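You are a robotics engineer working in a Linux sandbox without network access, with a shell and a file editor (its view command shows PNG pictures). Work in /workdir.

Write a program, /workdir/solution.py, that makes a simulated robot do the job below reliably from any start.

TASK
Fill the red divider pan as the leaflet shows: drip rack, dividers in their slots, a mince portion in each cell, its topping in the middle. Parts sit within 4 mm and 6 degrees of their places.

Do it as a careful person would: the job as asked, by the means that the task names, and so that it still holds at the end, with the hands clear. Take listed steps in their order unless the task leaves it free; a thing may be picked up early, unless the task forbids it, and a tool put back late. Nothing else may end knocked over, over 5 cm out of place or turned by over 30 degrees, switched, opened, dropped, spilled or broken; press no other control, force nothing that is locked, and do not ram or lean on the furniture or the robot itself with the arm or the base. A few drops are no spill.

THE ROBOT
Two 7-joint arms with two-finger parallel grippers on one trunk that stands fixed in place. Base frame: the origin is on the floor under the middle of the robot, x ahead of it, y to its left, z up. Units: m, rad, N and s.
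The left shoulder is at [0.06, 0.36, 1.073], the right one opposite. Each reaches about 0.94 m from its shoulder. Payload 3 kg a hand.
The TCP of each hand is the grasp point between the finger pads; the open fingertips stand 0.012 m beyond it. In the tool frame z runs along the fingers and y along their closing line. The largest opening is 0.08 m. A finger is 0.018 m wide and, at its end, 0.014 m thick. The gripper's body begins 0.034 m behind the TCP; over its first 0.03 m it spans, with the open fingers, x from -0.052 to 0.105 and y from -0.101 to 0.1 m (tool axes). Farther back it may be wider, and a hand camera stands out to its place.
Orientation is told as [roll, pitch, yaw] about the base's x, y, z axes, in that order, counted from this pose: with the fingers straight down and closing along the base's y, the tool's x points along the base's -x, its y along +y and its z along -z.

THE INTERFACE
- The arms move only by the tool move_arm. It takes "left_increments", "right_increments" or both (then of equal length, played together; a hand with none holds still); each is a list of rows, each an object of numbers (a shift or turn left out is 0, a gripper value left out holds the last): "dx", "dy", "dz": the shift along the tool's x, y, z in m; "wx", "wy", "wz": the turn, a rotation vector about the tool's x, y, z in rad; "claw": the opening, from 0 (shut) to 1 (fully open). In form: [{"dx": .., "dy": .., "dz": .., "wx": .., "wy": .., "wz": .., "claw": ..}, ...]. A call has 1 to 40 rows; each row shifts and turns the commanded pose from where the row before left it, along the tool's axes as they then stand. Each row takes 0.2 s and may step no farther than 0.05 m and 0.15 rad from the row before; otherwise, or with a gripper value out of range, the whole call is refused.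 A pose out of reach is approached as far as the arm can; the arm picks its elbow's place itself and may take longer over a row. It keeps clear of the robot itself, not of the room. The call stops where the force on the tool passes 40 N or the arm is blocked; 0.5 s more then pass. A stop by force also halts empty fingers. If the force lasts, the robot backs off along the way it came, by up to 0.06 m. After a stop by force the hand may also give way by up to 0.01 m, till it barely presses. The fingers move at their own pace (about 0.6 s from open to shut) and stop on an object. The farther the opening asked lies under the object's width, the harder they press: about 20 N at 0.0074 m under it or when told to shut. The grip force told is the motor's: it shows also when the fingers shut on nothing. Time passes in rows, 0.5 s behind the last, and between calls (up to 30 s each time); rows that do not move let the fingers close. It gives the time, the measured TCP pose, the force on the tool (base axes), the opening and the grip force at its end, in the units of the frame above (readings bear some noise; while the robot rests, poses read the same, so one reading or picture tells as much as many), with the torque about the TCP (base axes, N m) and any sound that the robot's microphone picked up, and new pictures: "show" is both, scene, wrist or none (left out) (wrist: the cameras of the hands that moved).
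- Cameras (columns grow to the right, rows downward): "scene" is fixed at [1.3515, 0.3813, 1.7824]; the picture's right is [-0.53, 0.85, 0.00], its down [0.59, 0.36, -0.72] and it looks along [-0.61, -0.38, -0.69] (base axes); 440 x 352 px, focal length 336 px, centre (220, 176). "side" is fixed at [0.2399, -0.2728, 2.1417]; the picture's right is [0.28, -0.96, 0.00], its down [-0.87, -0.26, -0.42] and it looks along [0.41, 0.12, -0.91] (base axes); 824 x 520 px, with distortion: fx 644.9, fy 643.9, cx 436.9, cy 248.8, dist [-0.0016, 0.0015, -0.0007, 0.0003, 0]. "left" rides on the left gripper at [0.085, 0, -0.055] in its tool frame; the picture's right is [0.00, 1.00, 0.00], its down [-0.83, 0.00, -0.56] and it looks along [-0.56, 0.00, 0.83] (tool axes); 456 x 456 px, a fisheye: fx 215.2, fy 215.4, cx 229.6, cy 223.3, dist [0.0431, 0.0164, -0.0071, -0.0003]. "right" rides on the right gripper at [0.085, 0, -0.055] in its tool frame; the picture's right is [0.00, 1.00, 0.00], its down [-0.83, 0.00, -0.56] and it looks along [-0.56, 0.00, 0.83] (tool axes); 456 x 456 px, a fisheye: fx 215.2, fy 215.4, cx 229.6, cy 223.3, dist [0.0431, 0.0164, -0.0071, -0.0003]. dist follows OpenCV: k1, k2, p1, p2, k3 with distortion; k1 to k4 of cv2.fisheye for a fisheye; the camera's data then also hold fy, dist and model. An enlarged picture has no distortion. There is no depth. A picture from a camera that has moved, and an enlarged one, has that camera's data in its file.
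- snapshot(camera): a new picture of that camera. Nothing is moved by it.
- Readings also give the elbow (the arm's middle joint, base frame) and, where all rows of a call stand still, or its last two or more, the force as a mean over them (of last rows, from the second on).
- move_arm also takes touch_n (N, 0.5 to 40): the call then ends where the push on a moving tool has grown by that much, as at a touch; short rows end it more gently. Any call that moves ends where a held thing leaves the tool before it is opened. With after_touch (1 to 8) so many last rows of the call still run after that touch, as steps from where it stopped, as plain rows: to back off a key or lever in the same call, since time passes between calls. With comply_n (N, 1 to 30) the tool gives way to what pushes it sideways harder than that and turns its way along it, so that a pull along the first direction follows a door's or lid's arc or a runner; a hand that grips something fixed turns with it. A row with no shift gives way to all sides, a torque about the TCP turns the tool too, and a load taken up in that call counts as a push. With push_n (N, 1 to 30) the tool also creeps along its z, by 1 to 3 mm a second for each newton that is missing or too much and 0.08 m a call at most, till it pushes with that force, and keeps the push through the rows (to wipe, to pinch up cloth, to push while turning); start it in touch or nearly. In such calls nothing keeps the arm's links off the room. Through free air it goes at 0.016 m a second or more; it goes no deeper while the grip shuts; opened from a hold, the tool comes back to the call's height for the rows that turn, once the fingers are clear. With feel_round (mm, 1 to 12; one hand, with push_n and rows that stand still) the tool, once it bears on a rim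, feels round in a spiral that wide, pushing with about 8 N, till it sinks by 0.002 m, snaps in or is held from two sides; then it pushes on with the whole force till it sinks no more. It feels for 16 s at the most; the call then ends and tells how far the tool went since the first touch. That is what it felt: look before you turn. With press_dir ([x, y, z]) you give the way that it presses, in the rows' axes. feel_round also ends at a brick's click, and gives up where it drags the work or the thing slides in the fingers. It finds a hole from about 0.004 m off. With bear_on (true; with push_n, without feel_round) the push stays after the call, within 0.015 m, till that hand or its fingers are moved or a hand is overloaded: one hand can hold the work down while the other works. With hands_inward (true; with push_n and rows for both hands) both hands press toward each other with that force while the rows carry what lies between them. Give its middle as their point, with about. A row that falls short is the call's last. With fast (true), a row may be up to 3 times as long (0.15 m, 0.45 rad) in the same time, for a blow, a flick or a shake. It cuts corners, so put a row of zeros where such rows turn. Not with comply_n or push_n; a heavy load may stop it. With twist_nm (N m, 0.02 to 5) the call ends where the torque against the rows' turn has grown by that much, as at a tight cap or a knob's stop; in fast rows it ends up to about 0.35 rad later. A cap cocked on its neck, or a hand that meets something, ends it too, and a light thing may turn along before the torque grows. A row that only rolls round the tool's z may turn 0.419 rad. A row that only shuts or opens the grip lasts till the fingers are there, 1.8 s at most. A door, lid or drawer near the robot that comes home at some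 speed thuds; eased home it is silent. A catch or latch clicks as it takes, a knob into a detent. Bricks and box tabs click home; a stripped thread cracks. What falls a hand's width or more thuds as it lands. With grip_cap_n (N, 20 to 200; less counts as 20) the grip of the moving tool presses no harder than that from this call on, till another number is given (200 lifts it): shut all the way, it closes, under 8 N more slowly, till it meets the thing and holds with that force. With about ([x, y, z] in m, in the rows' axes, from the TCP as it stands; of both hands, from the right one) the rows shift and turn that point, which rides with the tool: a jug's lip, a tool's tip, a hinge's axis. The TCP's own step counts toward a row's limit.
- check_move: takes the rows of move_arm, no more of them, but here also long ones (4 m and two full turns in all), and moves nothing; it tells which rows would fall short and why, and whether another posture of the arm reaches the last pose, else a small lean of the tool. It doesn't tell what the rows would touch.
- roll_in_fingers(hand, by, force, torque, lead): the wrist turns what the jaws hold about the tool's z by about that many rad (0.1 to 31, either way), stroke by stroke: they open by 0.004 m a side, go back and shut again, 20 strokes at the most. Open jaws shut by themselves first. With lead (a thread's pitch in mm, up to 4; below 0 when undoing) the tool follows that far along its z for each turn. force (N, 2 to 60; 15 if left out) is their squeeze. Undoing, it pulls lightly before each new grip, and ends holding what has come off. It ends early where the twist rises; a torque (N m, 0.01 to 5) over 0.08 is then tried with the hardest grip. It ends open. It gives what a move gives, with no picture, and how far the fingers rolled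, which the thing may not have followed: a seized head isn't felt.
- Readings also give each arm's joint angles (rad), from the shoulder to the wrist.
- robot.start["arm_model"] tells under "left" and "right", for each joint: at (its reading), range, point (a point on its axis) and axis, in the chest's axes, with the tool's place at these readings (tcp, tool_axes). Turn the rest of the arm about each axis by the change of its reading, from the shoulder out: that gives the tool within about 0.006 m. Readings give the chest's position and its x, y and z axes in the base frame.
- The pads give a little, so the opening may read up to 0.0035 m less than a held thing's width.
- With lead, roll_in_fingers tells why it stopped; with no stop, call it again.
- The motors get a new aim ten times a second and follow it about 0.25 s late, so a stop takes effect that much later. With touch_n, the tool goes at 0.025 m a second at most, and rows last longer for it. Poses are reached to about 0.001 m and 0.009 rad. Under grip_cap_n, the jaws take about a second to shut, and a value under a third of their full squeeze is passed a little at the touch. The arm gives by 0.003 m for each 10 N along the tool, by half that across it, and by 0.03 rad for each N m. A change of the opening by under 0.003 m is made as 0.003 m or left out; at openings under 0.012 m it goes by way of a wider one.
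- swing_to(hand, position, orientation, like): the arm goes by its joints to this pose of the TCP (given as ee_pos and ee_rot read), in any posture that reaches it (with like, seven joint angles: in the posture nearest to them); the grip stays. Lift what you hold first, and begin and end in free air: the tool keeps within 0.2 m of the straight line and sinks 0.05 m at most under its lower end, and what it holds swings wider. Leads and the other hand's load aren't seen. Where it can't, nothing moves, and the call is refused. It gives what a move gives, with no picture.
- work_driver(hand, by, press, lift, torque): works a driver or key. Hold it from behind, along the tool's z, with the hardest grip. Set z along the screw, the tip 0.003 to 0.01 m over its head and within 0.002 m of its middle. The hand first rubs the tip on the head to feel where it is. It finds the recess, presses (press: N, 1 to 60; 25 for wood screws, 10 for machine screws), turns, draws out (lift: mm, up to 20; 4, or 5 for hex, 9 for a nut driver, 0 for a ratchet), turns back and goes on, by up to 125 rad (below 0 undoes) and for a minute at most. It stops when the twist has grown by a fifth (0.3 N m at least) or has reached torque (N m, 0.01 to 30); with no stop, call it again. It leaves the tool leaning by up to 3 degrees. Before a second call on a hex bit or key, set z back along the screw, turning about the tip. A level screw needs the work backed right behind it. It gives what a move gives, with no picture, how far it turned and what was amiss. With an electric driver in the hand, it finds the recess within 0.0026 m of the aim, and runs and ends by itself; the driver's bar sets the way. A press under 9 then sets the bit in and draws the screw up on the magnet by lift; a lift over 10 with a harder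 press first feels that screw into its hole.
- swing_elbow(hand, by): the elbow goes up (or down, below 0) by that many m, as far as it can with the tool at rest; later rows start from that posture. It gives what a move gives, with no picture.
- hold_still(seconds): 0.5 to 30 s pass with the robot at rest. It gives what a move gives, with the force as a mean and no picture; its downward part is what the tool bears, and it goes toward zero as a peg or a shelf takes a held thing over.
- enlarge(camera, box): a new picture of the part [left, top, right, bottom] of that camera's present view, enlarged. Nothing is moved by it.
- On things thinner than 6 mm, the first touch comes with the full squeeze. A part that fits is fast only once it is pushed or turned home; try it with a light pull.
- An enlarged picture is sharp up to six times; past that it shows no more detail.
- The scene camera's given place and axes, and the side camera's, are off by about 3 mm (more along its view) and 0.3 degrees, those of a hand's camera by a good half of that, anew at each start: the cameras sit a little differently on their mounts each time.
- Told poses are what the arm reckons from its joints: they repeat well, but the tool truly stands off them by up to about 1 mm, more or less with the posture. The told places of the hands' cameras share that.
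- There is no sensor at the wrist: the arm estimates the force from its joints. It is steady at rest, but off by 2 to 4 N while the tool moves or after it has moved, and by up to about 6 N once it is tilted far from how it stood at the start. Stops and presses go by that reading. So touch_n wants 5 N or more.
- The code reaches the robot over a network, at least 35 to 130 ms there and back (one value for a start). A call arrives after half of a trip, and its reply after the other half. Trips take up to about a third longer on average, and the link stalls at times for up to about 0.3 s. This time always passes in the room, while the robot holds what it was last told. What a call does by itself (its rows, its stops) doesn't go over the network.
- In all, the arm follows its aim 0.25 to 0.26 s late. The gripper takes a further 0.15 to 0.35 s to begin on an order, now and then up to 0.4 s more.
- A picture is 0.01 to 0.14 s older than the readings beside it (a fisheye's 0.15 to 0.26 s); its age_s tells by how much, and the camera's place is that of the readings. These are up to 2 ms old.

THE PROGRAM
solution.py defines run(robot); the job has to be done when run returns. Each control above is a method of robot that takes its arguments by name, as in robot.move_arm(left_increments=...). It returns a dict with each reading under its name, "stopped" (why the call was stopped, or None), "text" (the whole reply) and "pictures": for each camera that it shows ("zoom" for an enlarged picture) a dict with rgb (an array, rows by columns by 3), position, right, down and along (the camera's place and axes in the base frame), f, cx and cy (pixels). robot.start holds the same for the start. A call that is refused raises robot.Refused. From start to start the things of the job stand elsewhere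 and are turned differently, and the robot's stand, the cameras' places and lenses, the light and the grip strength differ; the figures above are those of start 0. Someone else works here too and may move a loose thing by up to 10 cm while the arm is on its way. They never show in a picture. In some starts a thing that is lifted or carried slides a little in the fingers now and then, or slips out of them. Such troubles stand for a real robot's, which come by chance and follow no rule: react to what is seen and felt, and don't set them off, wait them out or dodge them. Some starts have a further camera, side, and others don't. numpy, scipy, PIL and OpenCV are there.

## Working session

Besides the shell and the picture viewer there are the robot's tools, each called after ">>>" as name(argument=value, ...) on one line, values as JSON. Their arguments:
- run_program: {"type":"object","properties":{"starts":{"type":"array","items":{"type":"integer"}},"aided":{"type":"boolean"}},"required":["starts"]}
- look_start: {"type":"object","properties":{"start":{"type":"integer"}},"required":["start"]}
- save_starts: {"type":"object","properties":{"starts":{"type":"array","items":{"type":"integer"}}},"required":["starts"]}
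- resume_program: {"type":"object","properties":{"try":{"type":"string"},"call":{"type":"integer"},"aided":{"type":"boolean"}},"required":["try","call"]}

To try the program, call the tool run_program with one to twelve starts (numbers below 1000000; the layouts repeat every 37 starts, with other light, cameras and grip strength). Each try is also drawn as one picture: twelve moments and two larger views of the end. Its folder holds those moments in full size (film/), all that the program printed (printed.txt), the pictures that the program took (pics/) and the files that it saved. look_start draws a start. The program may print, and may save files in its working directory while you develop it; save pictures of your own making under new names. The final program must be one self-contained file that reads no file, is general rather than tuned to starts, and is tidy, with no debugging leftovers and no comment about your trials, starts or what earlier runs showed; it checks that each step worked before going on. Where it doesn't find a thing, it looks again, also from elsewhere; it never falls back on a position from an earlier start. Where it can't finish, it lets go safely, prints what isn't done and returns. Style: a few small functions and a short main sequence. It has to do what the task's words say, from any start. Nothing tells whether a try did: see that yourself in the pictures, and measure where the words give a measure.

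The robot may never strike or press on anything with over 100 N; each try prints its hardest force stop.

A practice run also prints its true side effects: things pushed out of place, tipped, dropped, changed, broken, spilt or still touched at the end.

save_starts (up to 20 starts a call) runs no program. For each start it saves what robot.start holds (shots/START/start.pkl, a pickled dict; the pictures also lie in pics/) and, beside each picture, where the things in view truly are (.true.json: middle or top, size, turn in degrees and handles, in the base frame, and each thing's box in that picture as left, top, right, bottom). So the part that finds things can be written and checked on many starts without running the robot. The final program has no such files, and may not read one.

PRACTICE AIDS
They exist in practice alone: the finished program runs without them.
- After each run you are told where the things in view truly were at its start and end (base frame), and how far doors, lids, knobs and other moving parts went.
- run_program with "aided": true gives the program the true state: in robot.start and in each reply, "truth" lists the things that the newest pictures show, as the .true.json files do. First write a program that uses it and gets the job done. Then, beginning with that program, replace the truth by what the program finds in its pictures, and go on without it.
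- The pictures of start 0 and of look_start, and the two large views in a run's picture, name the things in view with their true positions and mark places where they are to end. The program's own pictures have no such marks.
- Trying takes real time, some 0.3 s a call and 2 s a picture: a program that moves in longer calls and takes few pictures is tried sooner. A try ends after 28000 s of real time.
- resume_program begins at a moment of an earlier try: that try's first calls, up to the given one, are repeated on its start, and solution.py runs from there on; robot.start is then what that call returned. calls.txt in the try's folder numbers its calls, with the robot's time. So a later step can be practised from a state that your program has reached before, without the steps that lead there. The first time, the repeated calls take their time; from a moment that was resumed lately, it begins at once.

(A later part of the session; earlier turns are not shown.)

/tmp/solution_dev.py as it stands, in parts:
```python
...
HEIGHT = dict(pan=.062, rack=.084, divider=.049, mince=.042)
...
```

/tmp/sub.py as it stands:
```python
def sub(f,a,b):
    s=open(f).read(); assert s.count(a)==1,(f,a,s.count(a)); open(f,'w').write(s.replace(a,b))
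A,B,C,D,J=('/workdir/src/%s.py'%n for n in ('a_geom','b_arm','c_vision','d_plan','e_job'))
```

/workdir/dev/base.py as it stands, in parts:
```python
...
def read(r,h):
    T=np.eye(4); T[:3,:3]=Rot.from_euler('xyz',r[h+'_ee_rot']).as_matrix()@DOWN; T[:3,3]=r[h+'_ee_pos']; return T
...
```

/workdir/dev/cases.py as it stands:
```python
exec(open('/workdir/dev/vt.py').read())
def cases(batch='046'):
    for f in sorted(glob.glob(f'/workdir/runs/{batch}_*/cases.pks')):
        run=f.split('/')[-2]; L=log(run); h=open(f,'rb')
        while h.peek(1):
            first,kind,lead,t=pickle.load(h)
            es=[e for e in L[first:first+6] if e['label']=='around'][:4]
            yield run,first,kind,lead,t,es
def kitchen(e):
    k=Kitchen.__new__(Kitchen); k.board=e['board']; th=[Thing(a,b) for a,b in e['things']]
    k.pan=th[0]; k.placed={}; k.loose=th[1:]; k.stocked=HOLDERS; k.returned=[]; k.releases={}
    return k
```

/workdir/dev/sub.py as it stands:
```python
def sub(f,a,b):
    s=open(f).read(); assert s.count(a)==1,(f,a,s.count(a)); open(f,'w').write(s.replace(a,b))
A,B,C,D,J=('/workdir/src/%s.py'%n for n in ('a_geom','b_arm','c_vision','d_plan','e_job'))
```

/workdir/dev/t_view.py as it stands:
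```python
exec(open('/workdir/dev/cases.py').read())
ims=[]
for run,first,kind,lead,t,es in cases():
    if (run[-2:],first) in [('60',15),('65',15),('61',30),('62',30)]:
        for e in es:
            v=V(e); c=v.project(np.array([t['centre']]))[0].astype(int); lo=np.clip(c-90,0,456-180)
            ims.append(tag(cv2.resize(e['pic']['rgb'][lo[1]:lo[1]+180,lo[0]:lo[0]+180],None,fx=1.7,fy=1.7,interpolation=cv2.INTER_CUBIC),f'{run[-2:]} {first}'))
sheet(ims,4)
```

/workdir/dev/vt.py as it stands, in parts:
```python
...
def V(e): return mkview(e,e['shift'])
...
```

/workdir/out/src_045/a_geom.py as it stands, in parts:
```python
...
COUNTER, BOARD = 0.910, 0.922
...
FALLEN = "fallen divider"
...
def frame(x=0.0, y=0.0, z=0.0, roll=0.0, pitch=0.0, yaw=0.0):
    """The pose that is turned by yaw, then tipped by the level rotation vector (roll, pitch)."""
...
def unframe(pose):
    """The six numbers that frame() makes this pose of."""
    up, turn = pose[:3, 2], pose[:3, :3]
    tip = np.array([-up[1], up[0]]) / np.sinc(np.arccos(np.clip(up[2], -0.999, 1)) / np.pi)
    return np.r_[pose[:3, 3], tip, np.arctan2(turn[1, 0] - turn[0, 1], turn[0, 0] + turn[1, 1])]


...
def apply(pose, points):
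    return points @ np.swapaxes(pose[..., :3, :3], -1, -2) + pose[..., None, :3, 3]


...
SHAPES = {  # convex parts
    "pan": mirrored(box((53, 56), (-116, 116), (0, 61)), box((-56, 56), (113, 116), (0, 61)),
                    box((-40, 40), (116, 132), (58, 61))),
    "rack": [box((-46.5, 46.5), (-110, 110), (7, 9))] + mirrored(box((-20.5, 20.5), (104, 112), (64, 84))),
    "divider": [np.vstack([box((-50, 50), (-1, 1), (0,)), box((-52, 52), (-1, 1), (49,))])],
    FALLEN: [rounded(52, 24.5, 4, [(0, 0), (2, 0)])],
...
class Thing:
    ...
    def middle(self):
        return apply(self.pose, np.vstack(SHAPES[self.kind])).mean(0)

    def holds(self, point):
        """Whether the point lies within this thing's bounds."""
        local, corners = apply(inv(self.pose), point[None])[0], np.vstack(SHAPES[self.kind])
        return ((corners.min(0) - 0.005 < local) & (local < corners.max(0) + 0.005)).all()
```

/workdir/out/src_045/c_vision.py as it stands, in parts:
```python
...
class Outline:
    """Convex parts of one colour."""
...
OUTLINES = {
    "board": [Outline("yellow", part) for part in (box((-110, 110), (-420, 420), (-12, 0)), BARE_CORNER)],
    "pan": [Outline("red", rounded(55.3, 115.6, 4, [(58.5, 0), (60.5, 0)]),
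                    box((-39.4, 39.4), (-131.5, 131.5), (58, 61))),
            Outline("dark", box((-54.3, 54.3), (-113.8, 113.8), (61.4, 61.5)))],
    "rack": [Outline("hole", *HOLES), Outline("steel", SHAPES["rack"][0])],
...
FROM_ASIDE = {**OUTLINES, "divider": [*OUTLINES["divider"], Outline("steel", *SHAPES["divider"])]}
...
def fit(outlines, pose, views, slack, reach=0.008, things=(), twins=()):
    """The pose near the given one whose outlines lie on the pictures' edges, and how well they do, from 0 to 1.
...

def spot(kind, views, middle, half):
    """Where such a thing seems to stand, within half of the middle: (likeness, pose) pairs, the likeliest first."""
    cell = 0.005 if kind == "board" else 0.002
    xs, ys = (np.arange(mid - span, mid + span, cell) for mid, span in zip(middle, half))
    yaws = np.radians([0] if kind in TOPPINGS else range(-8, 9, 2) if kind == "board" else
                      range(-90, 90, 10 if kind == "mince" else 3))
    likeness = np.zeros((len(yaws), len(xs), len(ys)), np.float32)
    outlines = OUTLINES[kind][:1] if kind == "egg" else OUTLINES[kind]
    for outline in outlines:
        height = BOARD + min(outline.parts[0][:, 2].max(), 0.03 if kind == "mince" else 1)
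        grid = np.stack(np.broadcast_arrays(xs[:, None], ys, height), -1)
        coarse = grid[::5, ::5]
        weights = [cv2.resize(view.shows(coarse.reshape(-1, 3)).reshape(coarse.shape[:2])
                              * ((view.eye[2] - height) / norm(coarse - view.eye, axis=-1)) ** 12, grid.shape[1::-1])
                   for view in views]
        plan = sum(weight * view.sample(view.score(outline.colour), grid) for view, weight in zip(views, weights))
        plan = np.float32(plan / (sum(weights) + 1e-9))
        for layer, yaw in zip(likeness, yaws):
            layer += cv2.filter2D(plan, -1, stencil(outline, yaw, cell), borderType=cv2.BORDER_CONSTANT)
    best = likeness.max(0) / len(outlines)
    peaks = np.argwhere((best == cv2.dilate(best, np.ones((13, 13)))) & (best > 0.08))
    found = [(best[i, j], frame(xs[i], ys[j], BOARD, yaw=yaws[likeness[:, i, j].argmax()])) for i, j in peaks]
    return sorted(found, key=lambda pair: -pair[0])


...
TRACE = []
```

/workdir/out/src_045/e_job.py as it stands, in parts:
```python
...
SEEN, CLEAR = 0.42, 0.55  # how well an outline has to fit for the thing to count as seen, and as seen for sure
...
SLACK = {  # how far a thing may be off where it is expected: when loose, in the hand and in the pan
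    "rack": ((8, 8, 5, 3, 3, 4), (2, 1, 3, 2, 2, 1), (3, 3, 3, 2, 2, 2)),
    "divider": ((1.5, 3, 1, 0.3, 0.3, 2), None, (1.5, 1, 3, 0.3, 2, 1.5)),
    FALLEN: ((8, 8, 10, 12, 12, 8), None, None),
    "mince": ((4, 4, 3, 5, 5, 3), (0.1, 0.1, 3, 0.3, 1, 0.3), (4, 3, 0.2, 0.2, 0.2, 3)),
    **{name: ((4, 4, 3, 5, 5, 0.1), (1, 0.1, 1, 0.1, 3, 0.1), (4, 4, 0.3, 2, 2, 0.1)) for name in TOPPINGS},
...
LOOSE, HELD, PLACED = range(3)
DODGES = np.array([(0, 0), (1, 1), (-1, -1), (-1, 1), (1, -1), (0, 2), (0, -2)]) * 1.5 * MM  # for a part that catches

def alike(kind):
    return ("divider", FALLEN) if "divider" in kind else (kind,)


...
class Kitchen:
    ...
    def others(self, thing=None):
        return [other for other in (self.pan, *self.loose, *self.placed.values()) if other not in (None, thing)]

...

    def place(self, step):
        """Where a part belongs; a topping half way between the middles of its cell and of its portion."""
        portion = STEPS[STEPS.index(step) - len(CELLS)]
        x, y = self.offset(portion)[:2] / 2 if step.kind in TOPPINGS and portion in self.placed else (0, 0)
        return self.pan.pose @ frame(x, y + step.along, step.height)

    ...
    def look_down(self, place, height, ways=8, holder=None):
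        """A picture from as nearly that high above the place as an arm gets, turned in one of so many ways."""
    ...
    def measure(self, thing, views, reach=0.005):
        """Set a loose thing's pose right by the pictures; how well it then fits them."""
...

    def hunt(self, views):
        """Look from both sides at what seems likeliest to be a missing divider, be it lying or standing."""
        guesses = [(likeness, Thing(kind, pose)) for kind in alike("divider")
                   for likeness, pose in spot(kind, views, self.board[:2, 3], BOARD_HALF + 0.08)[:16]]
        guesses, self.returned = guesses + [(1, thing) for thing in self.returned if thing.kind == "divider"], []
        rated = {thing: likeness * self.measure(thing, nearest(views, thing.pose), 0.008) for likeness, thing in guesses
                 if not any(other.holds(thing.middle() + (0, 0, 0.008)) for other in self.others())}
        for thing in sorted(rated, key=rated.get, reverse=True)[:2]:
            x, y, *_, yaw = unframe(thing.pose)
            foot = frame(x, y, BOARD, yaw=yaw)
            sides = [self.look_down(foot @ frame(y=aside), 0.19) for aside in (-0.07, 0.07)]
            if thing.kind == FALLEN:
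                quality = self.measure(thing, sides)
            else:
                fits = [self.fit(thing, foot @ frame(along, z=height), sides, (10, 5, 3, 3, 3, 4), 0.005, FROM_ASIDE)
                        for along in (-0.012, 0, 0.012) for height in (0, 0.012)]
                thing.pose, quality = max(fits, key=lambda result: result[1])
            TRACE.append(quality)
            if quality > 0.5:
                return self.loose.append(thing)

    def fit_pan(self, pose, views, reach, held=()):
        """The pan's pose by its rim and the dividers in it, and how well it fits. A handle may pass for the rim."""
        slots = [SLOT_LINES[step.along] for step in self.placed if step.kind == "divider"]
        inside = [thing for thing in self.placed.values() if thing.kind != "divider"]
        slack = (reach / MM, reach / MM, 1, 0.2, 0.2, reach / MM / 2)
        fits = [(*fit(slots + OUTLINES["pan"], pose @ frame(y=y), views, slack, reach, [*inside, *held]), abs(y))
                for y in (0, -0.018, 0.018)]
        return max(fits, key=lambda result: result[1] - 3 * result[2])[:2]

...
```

View /workdir/out/a.png

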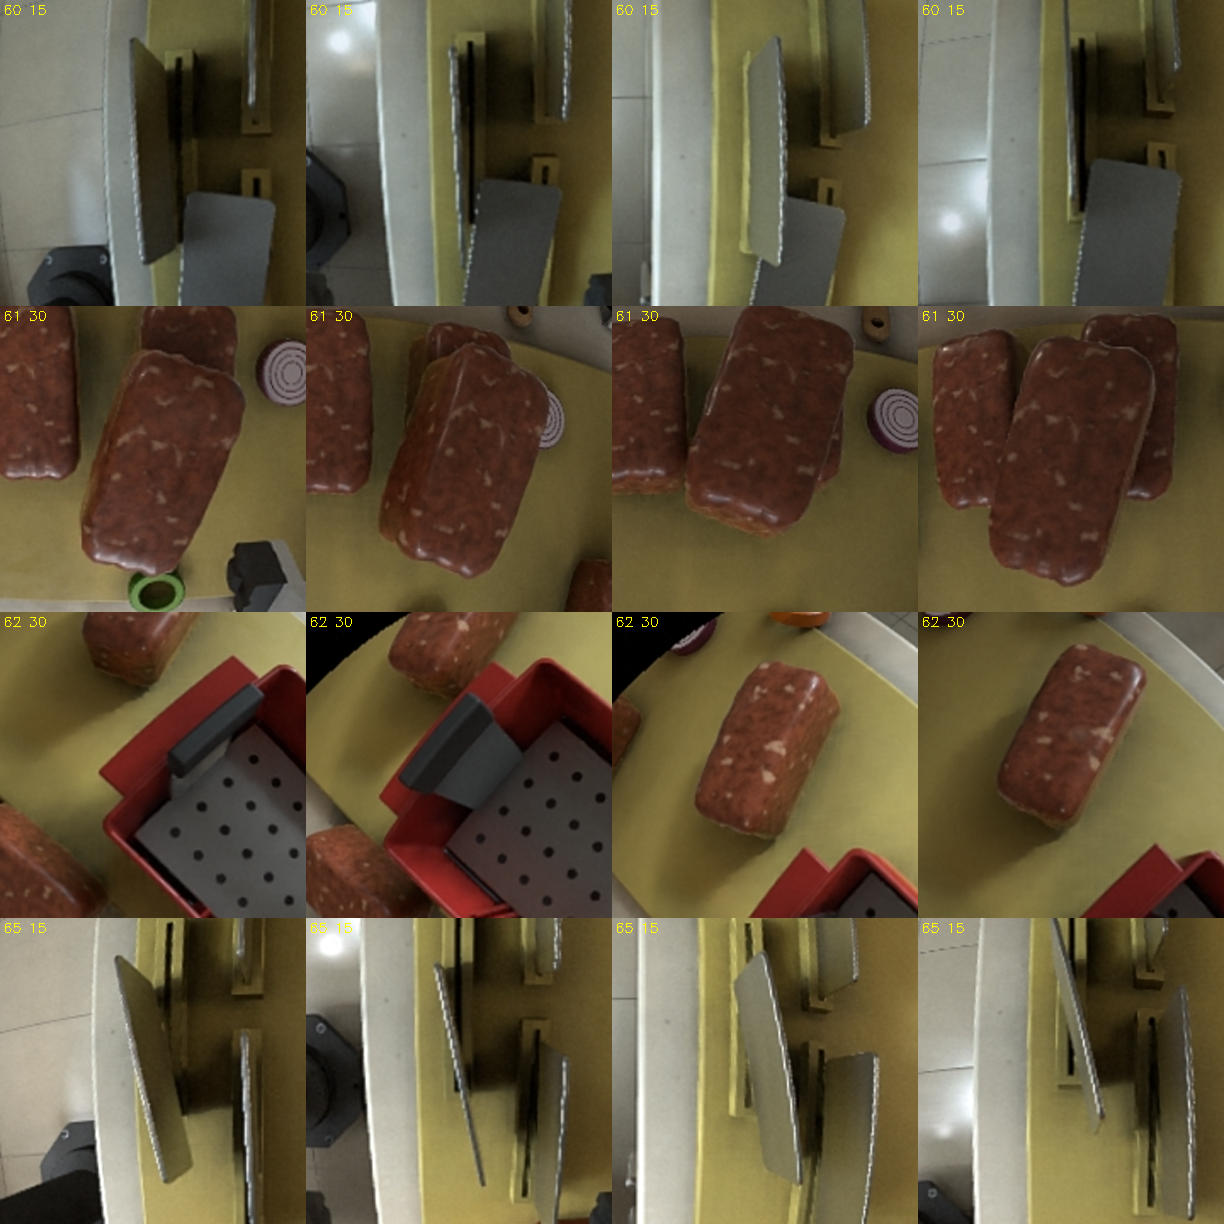

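```bash
cd /workdir; cat > /tmp/e.py <<'E'
exec(open('dev/sub.py').read())
sub(C,'def spot(kind, views, middle, half):','def spot(kind, views, middle, half, level=BOARD):')
sub(C,'height = BOARD + min(','height = level + min(')
sub(C,'frame(xs[i], ys[j], BOARD, yaw','frame(xs[i], ys[j], level, yaw')
E
python /tmp/e.py
cat > dev/t_local.py <<'E'
exec(open('/workdir/dev/cases.py').read())
LEVELS={'divider':(0,.012),FALLEN:(0,.012),'mince':(0,.04)}
WIDE={'divider':(10,5,3,3,3,6),FALLEN:(8,8,10,12,12,8),'mince':(8,8,10,10,10,8)}
for run,first,kind,lead,t,es in cases():
    if kind not in sys.argv[1:]: continue
    t0=time.process_time(); k=kitchen(es[0]); views=[V(e) for e in es]; res=[]
    for kd in alike(kind):
        for level in LEVELS[kd]:
            sp=[(l,p) for l,p in spot(kd,views,lead[:2],(.15,.15),BOARD+level) if not any(o.holds(Thing(kd,p).middle()) for o in k.others() if o.kind!='rack')]
            for l,p in sp[:3]:
                th=Thing(kd,p); th.pose,q=k.fit(th,p,views,WIDE[kd],.008,FROM_ASIDE); TRACE.clear()
                if not any(o.holds(th.middle()) for o in k.others() if o.kind!='rack'): res.append((q,l,th))
    res.sort(key=lambda r:-r[0])
    def mid(th): return apply(th.pose,np.array([[0,0,HEIGHT.get(th.kind,.002)/2]]))[0]
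    print(run[-2:],first,kind[:3],'z%.0f t%d'%((t['centre'][2]-BOARD)*1000,t['tilt']),'|',' | '.join('%s q%.2f l%.2f e%.0f t%.0f'%(th.kind[:3],q,l,norm(mid(th)-t['centre'])*1000,np.degrees(norm(unframe(th.pose)[3:5]))) for q,l,th in res[:4]),'%.0fs'%(time.process_time()-t0),flush=True)
E
python dev/t_local.py divider mince
```

```text
60 10 div z13 t90 | fal q0.92 l0.82 e2 t2 | fal q0.92 l0.69 e2 t2 | div q0.37 l0.41 e188 t24 | div q0.22 l0.41 e173 t2 6s
60 15 div z36 t0 | div q0.68 l0.42 e1 t1 | div q0.25 l0.39 e212 t8 | div q0.24 l0.40 e213 t2 | div q0.21 l0.44 e173 t3 6s
60 20 div z1 t90 | fal q0.98 l0.89 e2 t1 | fal q0.98 l0.68 e2 t1 | fal q0.77 l0.70 e119 t4 | div q0.52 l0.40 e104 t24 6s
60 25 min z21 t0 | min q0.89 l0.74 e0 t1 | min q0.89 l0.32 e0 t1 | min q0.26 l0.41 e141 t11 | min q0.16 l0.14 e134 t9 1s
60 30 min z36 t90 | min q0.36 l0.27 e122 t18 | min q0.30 l0.14 e128 t5 | min q0.22 l0.13 e107 t12 | min q0.18 l0.10 e130 t9 1s
60 35 min z21 t0 | min q0.88 l0.77 e2 t1 | min q0.88 l0.37 e2 t1 | min q0.33 l0.16 e129 t10 | min q0.08 l0.19 e157 t5 1s
61 10 div z9 t98 | fal q0.96 l0.80 e1 t10 | fal q0.96 l0.84 e1 t10 | div q0.30 l0.40 e186 t22 | div q0.24 l0.40 e138 t10 6s
61 15 div z-1 t107 | div q0.23 l0.42 e144 t1 | div q0.22 l0.40 e151 t1 | fal q0.14 l0.51 e152 t8 | div q0.12 l0.39 e187 t3 6s
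61 20 div z24 t0 | div q0.73 l0.57 e1 t1 | fal q0.45 l0.66 e116 t5 | fal q0.44 l0.65 e134 t12 | fal q0.44 l0.80 e134 t6 6s
61 25 min z21 t0 | min q0.84 l0.77 e2 t4 | min q0.84 l0.38 e2 t4 | min q0.84 l0.38 e2 t4 | min q0.45 l0.27 e26 t5 1s
61 30 min z63 t0 | min q0.77 l0.47 e1 t1 | min q0.55 l0.38 e11 t3 | min q0.42 l0.11 e181 t10 | min q0.32 l0.09 e174 t2 1s
61 35 min z21 t0 | min q0.86 l0.35 e2 t2 | min q0.86 l0.71 e2 t2 | min q0.54 l0.33 e133 t8 | min q0.12 l0.12 e125 t20 1s
62 15 div z22 t69 | fal q0.94 l0.57 e2 t21 | fal q0.94 l0.72 e2 t21 | div q0.39 l0.42 e189 t26 | fal q0.23 l0.51 e168 t1 6s
62 20 div z-5 t70 | fal q0.81 l0.81 e70 t5 | fal q0.80 l0.74 e69 t7 | div q0.22 l0.42 e121 t3 | div q0.19 l0.42 e119 t3 6s
62 25 div z7 t103 | fal q0.94 l0.75 e1 t15 | fal q0.94 l0.86 e1 t15 | fal q0.65 l0.74 e138 t2 | fal q0.64 l0.65 e138 t2 6s
62 30 min z23 t90 | min q0.82 l0.33 e3 t10 | min q0.82 l0.65 e3 t9 | min q0.37 l0.28 e31 t4 | min q0.08 l0.15 e257 t9 1s
62 35 min z21 t0 | min q0.88 l0.79 e1 t1 | min q0.88 l0.37 e1 t1 | min q0.31 l0.17 e131 t13 | min q0.12 l0.13 e191 t7 1s
62 40 min z21 t0 | min q0.85 l0.80 e0 t2 | min q0.85 l0.39 e0 t2 | min q0.35 l0.30 e29 t6 | min q0.35 l0.40 e103 t10 1s
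63 10 div z1 t90 | fal q0.97 l0.84 e1 t1 | fal q0.97 l0.67 e1 t1 | div q0.32 l0.39 e168 t20 | div q0.25 l0.40 e170 t22 6s
63 15 div z13 t90 | fal q0.88 l0.78 e1 t0 | fal q0.88 l0.65 e1 t0 | div q0.28 l0.40 e199 t1 | div q0.25 l0.44 e188 t1 6s
63 20 div z4 t90 | fal q0.42 l0.65 e63 t1 | fal q0.40 l0.51 e187 t12 | fal q0.38 l0.51 e147 t3 | fal q0.38 l0.51 e148 t20 6s
63 25 min z23 t90 | min q0.82 l0.72 e4 t8 | min q0.82 l0.31 e3 t8 | min q0.48 l0.26 e26 t18 | min q0.32 l0.36 e79 t0 1s
63 30 min z21 t0 | min q0.85 l0.70 e2 t1 | min q0.80 l0.36 e1 t8 | min q0.33 l0.43 e96 t6 | min q0.07 l0.11 e187 t9 1s
64 10 div z13 t90 | fal q0.94 l0.70 e0 t2 | fal q0.94 l0.82 e0 t2 | div q0.40 l0.39 e213 t24 | div q0.37 l0.39 e213 t19 6s
64 15 div z-2 t111 | div q0.55 l0.39 e183 t24 | div q0.27 l0.40 e190 t12 | div q0.27 l0.42 e196 t6 | div q0.21 l0.43 e149 t1 6s
64 20 div z36 t0 | div q0.81 l0.51 e1 t1 | div q0.21 l0.39 e162 t6 | div q0.20 l0.41 e156 t6 | fal q0.19 l0.51 e197 t16 6s
65 10 div z36 t0 | div q0.83 l0.54 e2 t2 | div q0.37 l0.42 e189 t23 | div q0.34 l0.40 e195 t18 | div q0.28 l0.41 e168 t21 6s
65 15 div z36 t0 | div q0.74 l0.48 e1 t1 | div q0.26 l0.62 e155 t1 | div q0.26 l0.63 e155 t2 | div q0.21 l0.40 e209 t19 6s
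65 20 div z-921 t90 | fal q0.53 l0.57 e1073 t2 | fal q0.41 l0.51 e1017 t11 | fal q0.32 l0.51 e1079 t11 | div q0.29 l0.41 e1147 t20 6s
65 25 min z21 t0 | min q0.90 l0.72 e2 t2 | min q0.90 l0.35 e2 t2 | min q0.38 l0.30 e29 t5 | min q0.25 l0.26 e160 t20 1s
65 30 min z21 t0 | min q0.88 l0.77 e2 t2 | min q0.88 l0.41 e2 t2 | min q0.37 l0.12 e144 t12 | min q0.27 l0.12 e134 t19 1s
65 35 min z21 t0 | min q0.82 l0.66 e3 t2 | min q0.82 l0.33 e3 t2 | min q0.45 l0.30 e31 t4 | min q0.43 l0.34 e27 t6 1s
66 10 div z-1 t98 | fal q0.44 l0.42 e261 t41 | fal q0.36 l0.45 e94 t4 | fal q0.35 l0.51 e96 t9 | fal q0.23 l0.52 e90 t4 6s
66 15 div z36 t0 | div q0.63 l0.53 e2 t1 | div q0.23 l0.44 e169 t14 | div q0.20 l0.40 e222 t6 | div q0.19 l0.40 e175 t2 6s
66 20 div z1 t90 | fal q0.97 l0.90 e1 t1 | fal q0.97 l0.72 e1 t1 | div q0.41 l0.47 e141 t29 | fal q0.24 l0.40 e156 t3 5s
66 25 min z21 t0 | min q0.41 l0.15 e222 t5 | min q0.35 l0.39 e100 t15 | min q0.33 l0.32 e42 t16 | min q0.27 l0.12 e201 t6 1s
67 10 div z9 t105 | fal q0.96 l0.78 e1 t15 | fal q0.96 l0.79 e1 t15 | div q0.39 l0.42 e151 t26 | div q0.19 l0.42 e206 t2 5s
67 15 div z17 t81 | fal q0.78 l0.66 e0 t11 | fal q0.78 l0.51 e1 t11 | div q0.20 l0.46 e191 t2 | div q0.19 l0.42 e245 t3 5s
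67 20 div z7 t75 | fal q0.80 l0.57 e1 t15 | fal q0.80 l0.63 e1 t15 | fal q0.39 l0.51 e173 t11 | fal q0.35 l0.51 e156 t9 6s
67 25 min z63 t0 | min q0.62 l0.55 e1 t1 | min q0.33 l0.37 e31 t10 | min q0.12 l0.08 e82 t2 | min q0.12 l0.16 e153 t9 1s
67 30 min z21 t0 | min q0.87 l0.76 e1 t2 | min q0.87 l0.39 e1 t2 | min q0.27 l0.40 e164 t13 | min q0.18 l0.36 e117 t2 1s
```

```bash
cd /workdir; sed -i "s/in \[('60',15).*\]:/in [('61',15),('64',15),('62',20),('66',10)]:/" dev/t_view.py; python dev/t_view.py
```

```text
(no output)
```

View /workdir/out/a.png

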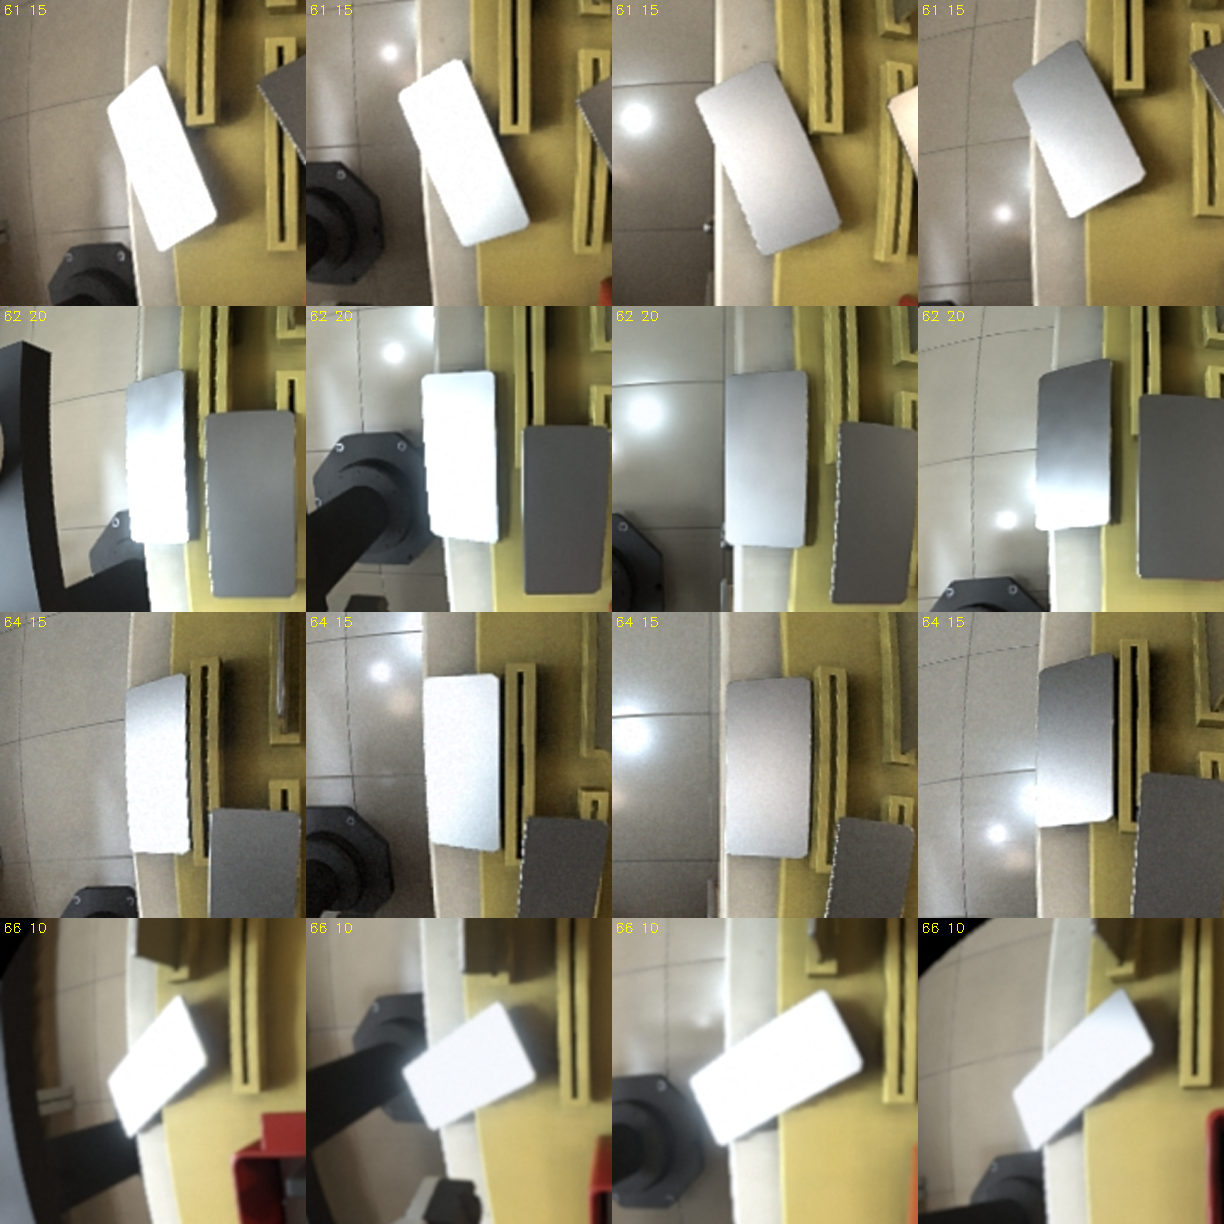

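```bash
cd /workdir; cat dev/dropper.py; cat > /tmp/e.py <<'E'
exec(open('dev/sub.py').read())
s=open(J).read()
a=s.index('    def hunt(self, views):'); b=s.index('    def fit_pan(')
s=s[:a]+'''    def hunt(self, kind, near):
        """Look from four sides for a missing part near this pose, perhaps on top of others. True if it is seen."""
        middle, rated = near[:2, 3], {}
        views = [self.look_down(frame(*middle + aside, BOARD), 0.21) for aside in SIDES]
        for form, level in product(alike(kind), (0, 0.012, 0.05)):
            guesses = [Thing(form, pose) for _, pose in spot(form, views, middle, (0.15, 0.15), BOARD + level)]
            for thing in [guess for guess in guesses if not self.knows(guess)][:3]:
                slack = (10, 5, 3, 3, 3, 6) if form == "divider" else SLACK[FALLEN][LOOSE]
                thing.pose, quality = self.fit(thing, thing.pose, views, slack, 0.008, FROM_ASIDE)
                rated[thing] = quality - 1.5 * norm(thing.middle()[:2] - middle) - self.knows(thing)
        TRACE.append(sorted(((round(rated[t], 2), t) for t in rated), key=lambda r: -r[0])[:4])
        for thing in sorted(rated, key=rated.get)[-1:]:
            if rated[thing] > SEEN and (thing.kind == "divider" or self.measure(thing, views) > SEEN):
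                self.loose.append(thing)
        return thing in self.loose

'''+s[b:]
open(J,'w').write(s)
sub(J,'''    def place(self, step):''','''    def knows(self, thing):
        """Whether a part of this kind is noted at this place already."""
        return any(other.kind in alike(thing.kind) and other.holds(thing.middle()) for other in self.others())

    def place(self, step):''')
sub(J,'''DODGES =''','''SIDES = np.array([(1, 0), (0, 1), (-1, 0), (0, -1)]) * 0.06  # from where a lost part is looked for
DODGES =''')
E
python /tmp/e.py
cat > dev/t_local.py <<'E'
exec(open('/workdir/dev/cases.py').read())
for run,first,kind,lead,t,es in cases(*sys.argv[2:]):
    if kind[:3] not in sys.argv[1] and sys.argv[1]!='all': continue
    t0=time.process_time(); k=kitchen(es[0]); views=[V(e) for e in es]; it=iter(views); k.look_down=lambda *a: next(it); TRACE.clear()
    r=k.hunt(kind,frame(*lead)); res=[x for x in TRACE if isinstance(x,list)][0]
    def mid(th): return apply(th.pose,np.array([[0,0,HEIGHT.get(th.kind,.002 if th.kind==FALLEN else .011)/2]]))[0]
    print(run[-2:],first,kind[:3],'z%.0f t%d'%((t['centre'][2]-BOARD)*1000,t['tilt']),r,'|',' | '.join('%s r%.2f e%.0f t%.0f'%(th.kind[:3],q,norm(mid(th)-t['centre'])*1000,np.degrees(norm(unframe(th.pose)[3:5]))) for q,th in res[:4]),'%.0fs'%(time.process_time()-t0),flush=True)
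E
python dev/t_local.py all
```

```text
# practice only: open the fingers part way along some carries, to rehearse the recoveries
DROP_RNG = []; DROPPED = []
plain_carriage = carriage
def carriage(arm, kind, hold, end, relief, detours):
    poses = plain_carriage(arm, kind, hold, end, relief, detours)
    if not DROP_RNG: DROP_RNG.append(np.random.default_rng(int(arm.robot.start['left_ee_pos'][0] * 1e4) + int(arm.robot.start['right_ee_pos'][0] * 1e6)))
    rng = DROP_RNG[0]; group = 'top' if kind in TOPPINGS else kind
    if apart(arm.pose, end) > 0.09 and DROPPED.count(group) < DROP_MAX.get(group, 0) and rng.random() < DROP_P[group]:
        DROPPED.append(group); n = 1 + int(rng.random() ** 1.3 * len(poses))
        if arm.move(*poses[:n]):
            gap = arm.gap; note('DROPPING', kind, n, len(poses), (apply(inv(relief.board), (arm.pose @ inv(hold))[None, :3, 3])[0] / MM).round())
            arm.fingers(gap + 0.006); arm.fingers(max(gap - 0.003, 0))
            return [arm.pose]
    return poses
60 10 div z13 t90 True | fal r0.90 e2 t2 | fal r0.90 e2 t2 | div r0.11 e165 t1 | div r0.10 e188 t24 9s
60 15 div z36 t0 True | div r0.65 e1 t1 | div r-0.02 e198 t5 | div r-0.05 e212 t8 | fal r-0.05 e168 t4 9s
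60 20 div z1 t90 True | fal r0.89 e1 t0 | fal r0.89 e2 t1 | fal r0.68 e119 t4 | div r0.28 e104 t24 9s
60 25 min z21 t0 True | min r0.85 e0 t1 | min r0.85 e0 t0 | min r0.39 e184 t25 | min r0.38 e186 t16 2s
60 30 min z36 t90 True | min r0.63 e1 t2 | min r0.63 e1 t3 | min r0.37 e23 t2 | min r0.36 e126 t13 2s
60 35 min z21 t0 True | min r0.83 e2 t0 | min r0.82 e2 t1 | min r0.82 e2 t1 | min r0.11 e129 t9 2s
61 10 div z9 t98 True | fal r0.90 e1 t10 | fal r0.90 e1 t10 | fal r0.29 e140 t25 | fal r0.15 e156 t27 9s
61 15 div z-1 t107 False | div r0.04 e210 t10 | div r0.00 e151 t1 | div r-0.01 e188 t5 | fal r-0.03 e170 t2 9s
61 20 div z24 t0 True | div r0.67 e1 t1 | div r0.42 e45 t9 | fal r0.23 e116 t5 | fal r0.21 e134 t6 9s
61 25 min z21 t0 True | min r0.76 e2 t4 | min r0.76 e2 t0 | min r0.67 e4 t10 | min r0.41 e26 t5 2s
61 30 min z63 t0 True | min r0.73 e1 t1 | min r0.50 e11 t3 | min r0.13 e174 t10 | min r0.12 e172 t17 2s
61 35 min z21 t0 True | min r0.84 e2 t2 | min r0.84 e2 t0 | min r0.23 e179 t20 | min r0.15 e159 t19 2s
62 15 div z22 t69 True | fal r0.92 e2 t22 | fal r0.91 e2 t21 | div r0.11 e189 t26 | div r0.04 e163 t18 9s
62 20 div z-5 t70 True | fal r0.77 e71 t7 | fal r0.76 e69 t7 | div r0.01 e202 t8 | div r-0.02 e121 t3 9s
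62 25 div z7 t103 True | fal r0.86 e1 t15 | fal r0.86 e1 t15 | fal r0.53 e138 t2 | fal r0.52 e138 t2 8s
62 30 min z23 t90 True | min r0.62 e3 t1 | min r0.62 e3 t9 | min r0.62 e3 t10 | min r0.62 e3 t9 2s
62 35 min z21 t0 True | min r0.87 e1 t1 | min r0.87 e1 t1 | min r0.87 e1 t0 | min r0.11 e131 t13 2s
62 40 min z21 t0 True | min r0.78 e0 t1 | min r0.77 e0 t2 | min r0.77 e0 t2 | min r0.30 e29 t6 2s
63 10 div z1 t90 True | fal r0.90 e1 t0 | fal r0.90 e1 t1 | div r0.31 e112 t7 | fal r0.28 e141 t17 8s
63 15 div z13 t90 True | fal r0.82 e1 t0 | fal r0.82 e1 t0 | div r-0.00 e199 t1 | fal r-0.00 e168 t3 8s
63 20 div z4 t90 False | fal r0.33 e63 t1 | fal r0.18 e187 t12 | fal r0.16 e147 t3 | fal r0.15 e148 t20 8s
63 25 min z23 t90 True | min r0.67 e4 t8 | min r0.67 e4 t1 | min r0.37 e26 t17 | min r0.31 e30 t4 2s
63 30 min z21 t0 True | min r0.76 e2 t0 | min r0.75 e2 t1 | min r0.30 e44 t17 | min r0.13 e140 t46 2s
64 10 div z13 t90 True | fal r0.90 e0 t2 | fal r0.90 e0 t2 | div r0.18 e164 t5 | fal r0.14 e215 t27 9s
64 15 div z-2 t111 False | div r0.28 e183 t24 | div r-0.02 e190 t12 | div r-0.03 e196 t6 | fal r-0.05 e131 t3 9s
64 20 div z36 t0 True | div r0.75 e1 t1 | fal r0.16 e158 t32 | fal r0.10 e231 t46 | div r0.03 e159 t4 9s
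65 10 div z36 t0 True | div r0.81 e2 t2 | div r0.46 e53 t7 | div r0.13 e145 t4 | fal r0.13 e197 t23 9s
65 15 div z36 t0 True | div r0.71 e1 t1 | div r0.02 e210 t12 | div r0.01 e155 t1 | div r-0.00 e155 t2 9s
65 20 div z-921 t90 True | fal r0.47 e1073 t2 | fal r0.19 e1017 t11 | fal r0.16 e1198 t36 | fal r0.10 e1079 t11 9s
65 25 min z21 t0 True | min r0.88 e2 t0 | min r0.88 e2 t2 | min r0.87 e2 t1 | min r0.36 e29 t5 2s
65 30 min z21 t0 True | min r0.83 e2 t0 | min r0.82 e2 t2 | min r0.82 e2 t1 | min r0.27 e173 t21 2s
65 35 min z21 t0 True | min r0.82 e3 t0 | min r0.80 e3 t2 | min r0.36 e147 t31 | min r0.35 e34 t13 2s
66 10 div z-1 t98 False | fal r0.28 e154 t21 | fal r0.15 e94 t4 | fal r0.14 e96 t9 | fal r0.12 e269 t23 9s
66 15 div z36 t0 True | div r0.59 e2 t1 | div r-0.05 e169 t14 | div r-0.06 e167 t8 | div r-0.08 e169 t9 9s
66 20 div z1 t90 True | fal r0.92 e1 t0 | fal r0.91 e1 t1 | div r0.17 e141 t29 | fal r0.13 e150 t33 9s
66 25 min z21 t0 False | min r0.24 e50 t13 | min r0.20 e48 t16 | min r0.17 e222 t5 | min r0.16 e221 t2 2s
67 10 div z9 t105 True | fal r0.90 e1 t15 | fal r0.90 e1 t15 | div r0.11 e151 t26 | div r0.04 e176 t5 9s
67 15 div z17 t81 True | fal r0.71 e1 t11 | fal r0.71 e1 t11 | div r0.06 e116 t1 | div r-0.01 e156 t12 9s
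67 20 div z7 t75 True | fal r0.75 e1 t15 | fal r0.75 e1 t15 | div r0.37 e154 t1 | fal r0.17 e173 t11 10s
67 25 min z63 t0 True | min r0.56 e1 t1 | min r0.26 e31 t2 | min r0.03 e156 t4 | min r-0.03 e154 t6 2s
67 30 min z21 t0 True | min r0.80 e1 t0 | min r0.79 e1 t2 | min r0.79 e1 t2 | min r0.08 e154 t26 2s
```

```bash
cd /workdir; cat > dev/t_edge.py <<'E'
exec(open('/workdir/dev/cases.py').read())
for run,first,kind,lead,t,es in cases():
    if (run[-2:],first) not in [('61',15),('64',15),('62',20),('66',10),('60',10),('67',15),('61',10)]: continue
    k=kitchen(es[0]); views=[V(e) for e in es]
    for name,ol in (('steel',[Outline('steel',*SHAPES[FALLEN])]),('bright',[Outline('bright',*SHAPES[FALLEN])]),('both',[Outline(c,*SHAPES[FALLEN]) for c in ('steel','bright')])):
        OUTLINES[FALLEN]=ol
        sp=spot(FALLEN,views,lead[:2],(.15,.15),BOARD)
        i=int(np.argmin([norm(p[:2,3]-t['centre'][:2]) for l,p in sp])); l,p=sp[i]
        th=Thing(FALLEN,p); th.pose,q=k.fit(th,p,views,SLACK[FALLEN][0],.008)
        print(run[-2:],first,name,'rank',i,'l%.2f'%l,'top%.2f'%sp[0][0],'d%.0f'%(1000*norm(p[:2,3]-t['centre'][:2])),'q%.2f e%.0f t%.0f'%(q,norm(th.middle()-t['centre'])*1000,np.degrees(norm(unframe(th.pose)[3:5]))),t['tilt'])
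E
python dev/t_edge.py
```

```text
60 10 steel rank 0 l0.69 top0.69 d2 q0.92 e2 t2 90
60 10 bright rank 47 l0.13 top0.29 d2 q0.50 e5 t11 90
60 10 both rank 0 l0.40 top0.40 d2 q0.77 e2 t2 90
61 10 steel rank 0 l0.80 top0.80 d1 q0.96 e1 t10 98
61 10 bright rank 47 l0.16 top0.37 d2 q0.66 e1 t9 98
61 10 both rank 0 l0.48 top0.48 d1 q0.82 e1 t10 98
61 15 steel rank 35 l0.33 top0.80 d1 q0.48 e1 t20 107
61 15 bright rank 8 l0.25 top0.30 d1 q0.81 e1 t21 107
61 15 both rank 15 l0.26 top0.47 d3 q0.64 e1 t21 107
62 20 steel rank 92 l0.24 top0.74 d1 q0.41 e2 t21 70
62 20 bright rank 1 l0.29 top0.29 d2 q0.72 e2 t21 70
62 20 both rank 8 l0.27 top0.39 d2 q0.57 e2 t21 70
64 15 steel rank 8 l0.36 top0.73 d1 q0.55 e2 t18 111
64 15 bright rank 8 l0.22 top0.28 d1 q0.75 e1 t22 111
64 15 both rank 8 l0.28 top0.39 d1 q0.64 e1 t22 111
66 10 steel rank 38 l0.31 top0.52 d13 q0.16 e15 t5 98
66 10 bright rank 11 l0.24 top0.35 d2 q0.76 e1 t19 98
66 10 both rank 22 l0.23 top0.40 d1 q0.54 e1 t19 98
67 15 steel rank 1 l0.51 top0.61 d2 q0.78 e1 t11 81
67 15 bright rank 46 l0.14 top0.28 d2 q0.56 e0 t11 81
67 15 both rank 7 l0.32 top0.39 d2 q0.67 e0 t11 81
```

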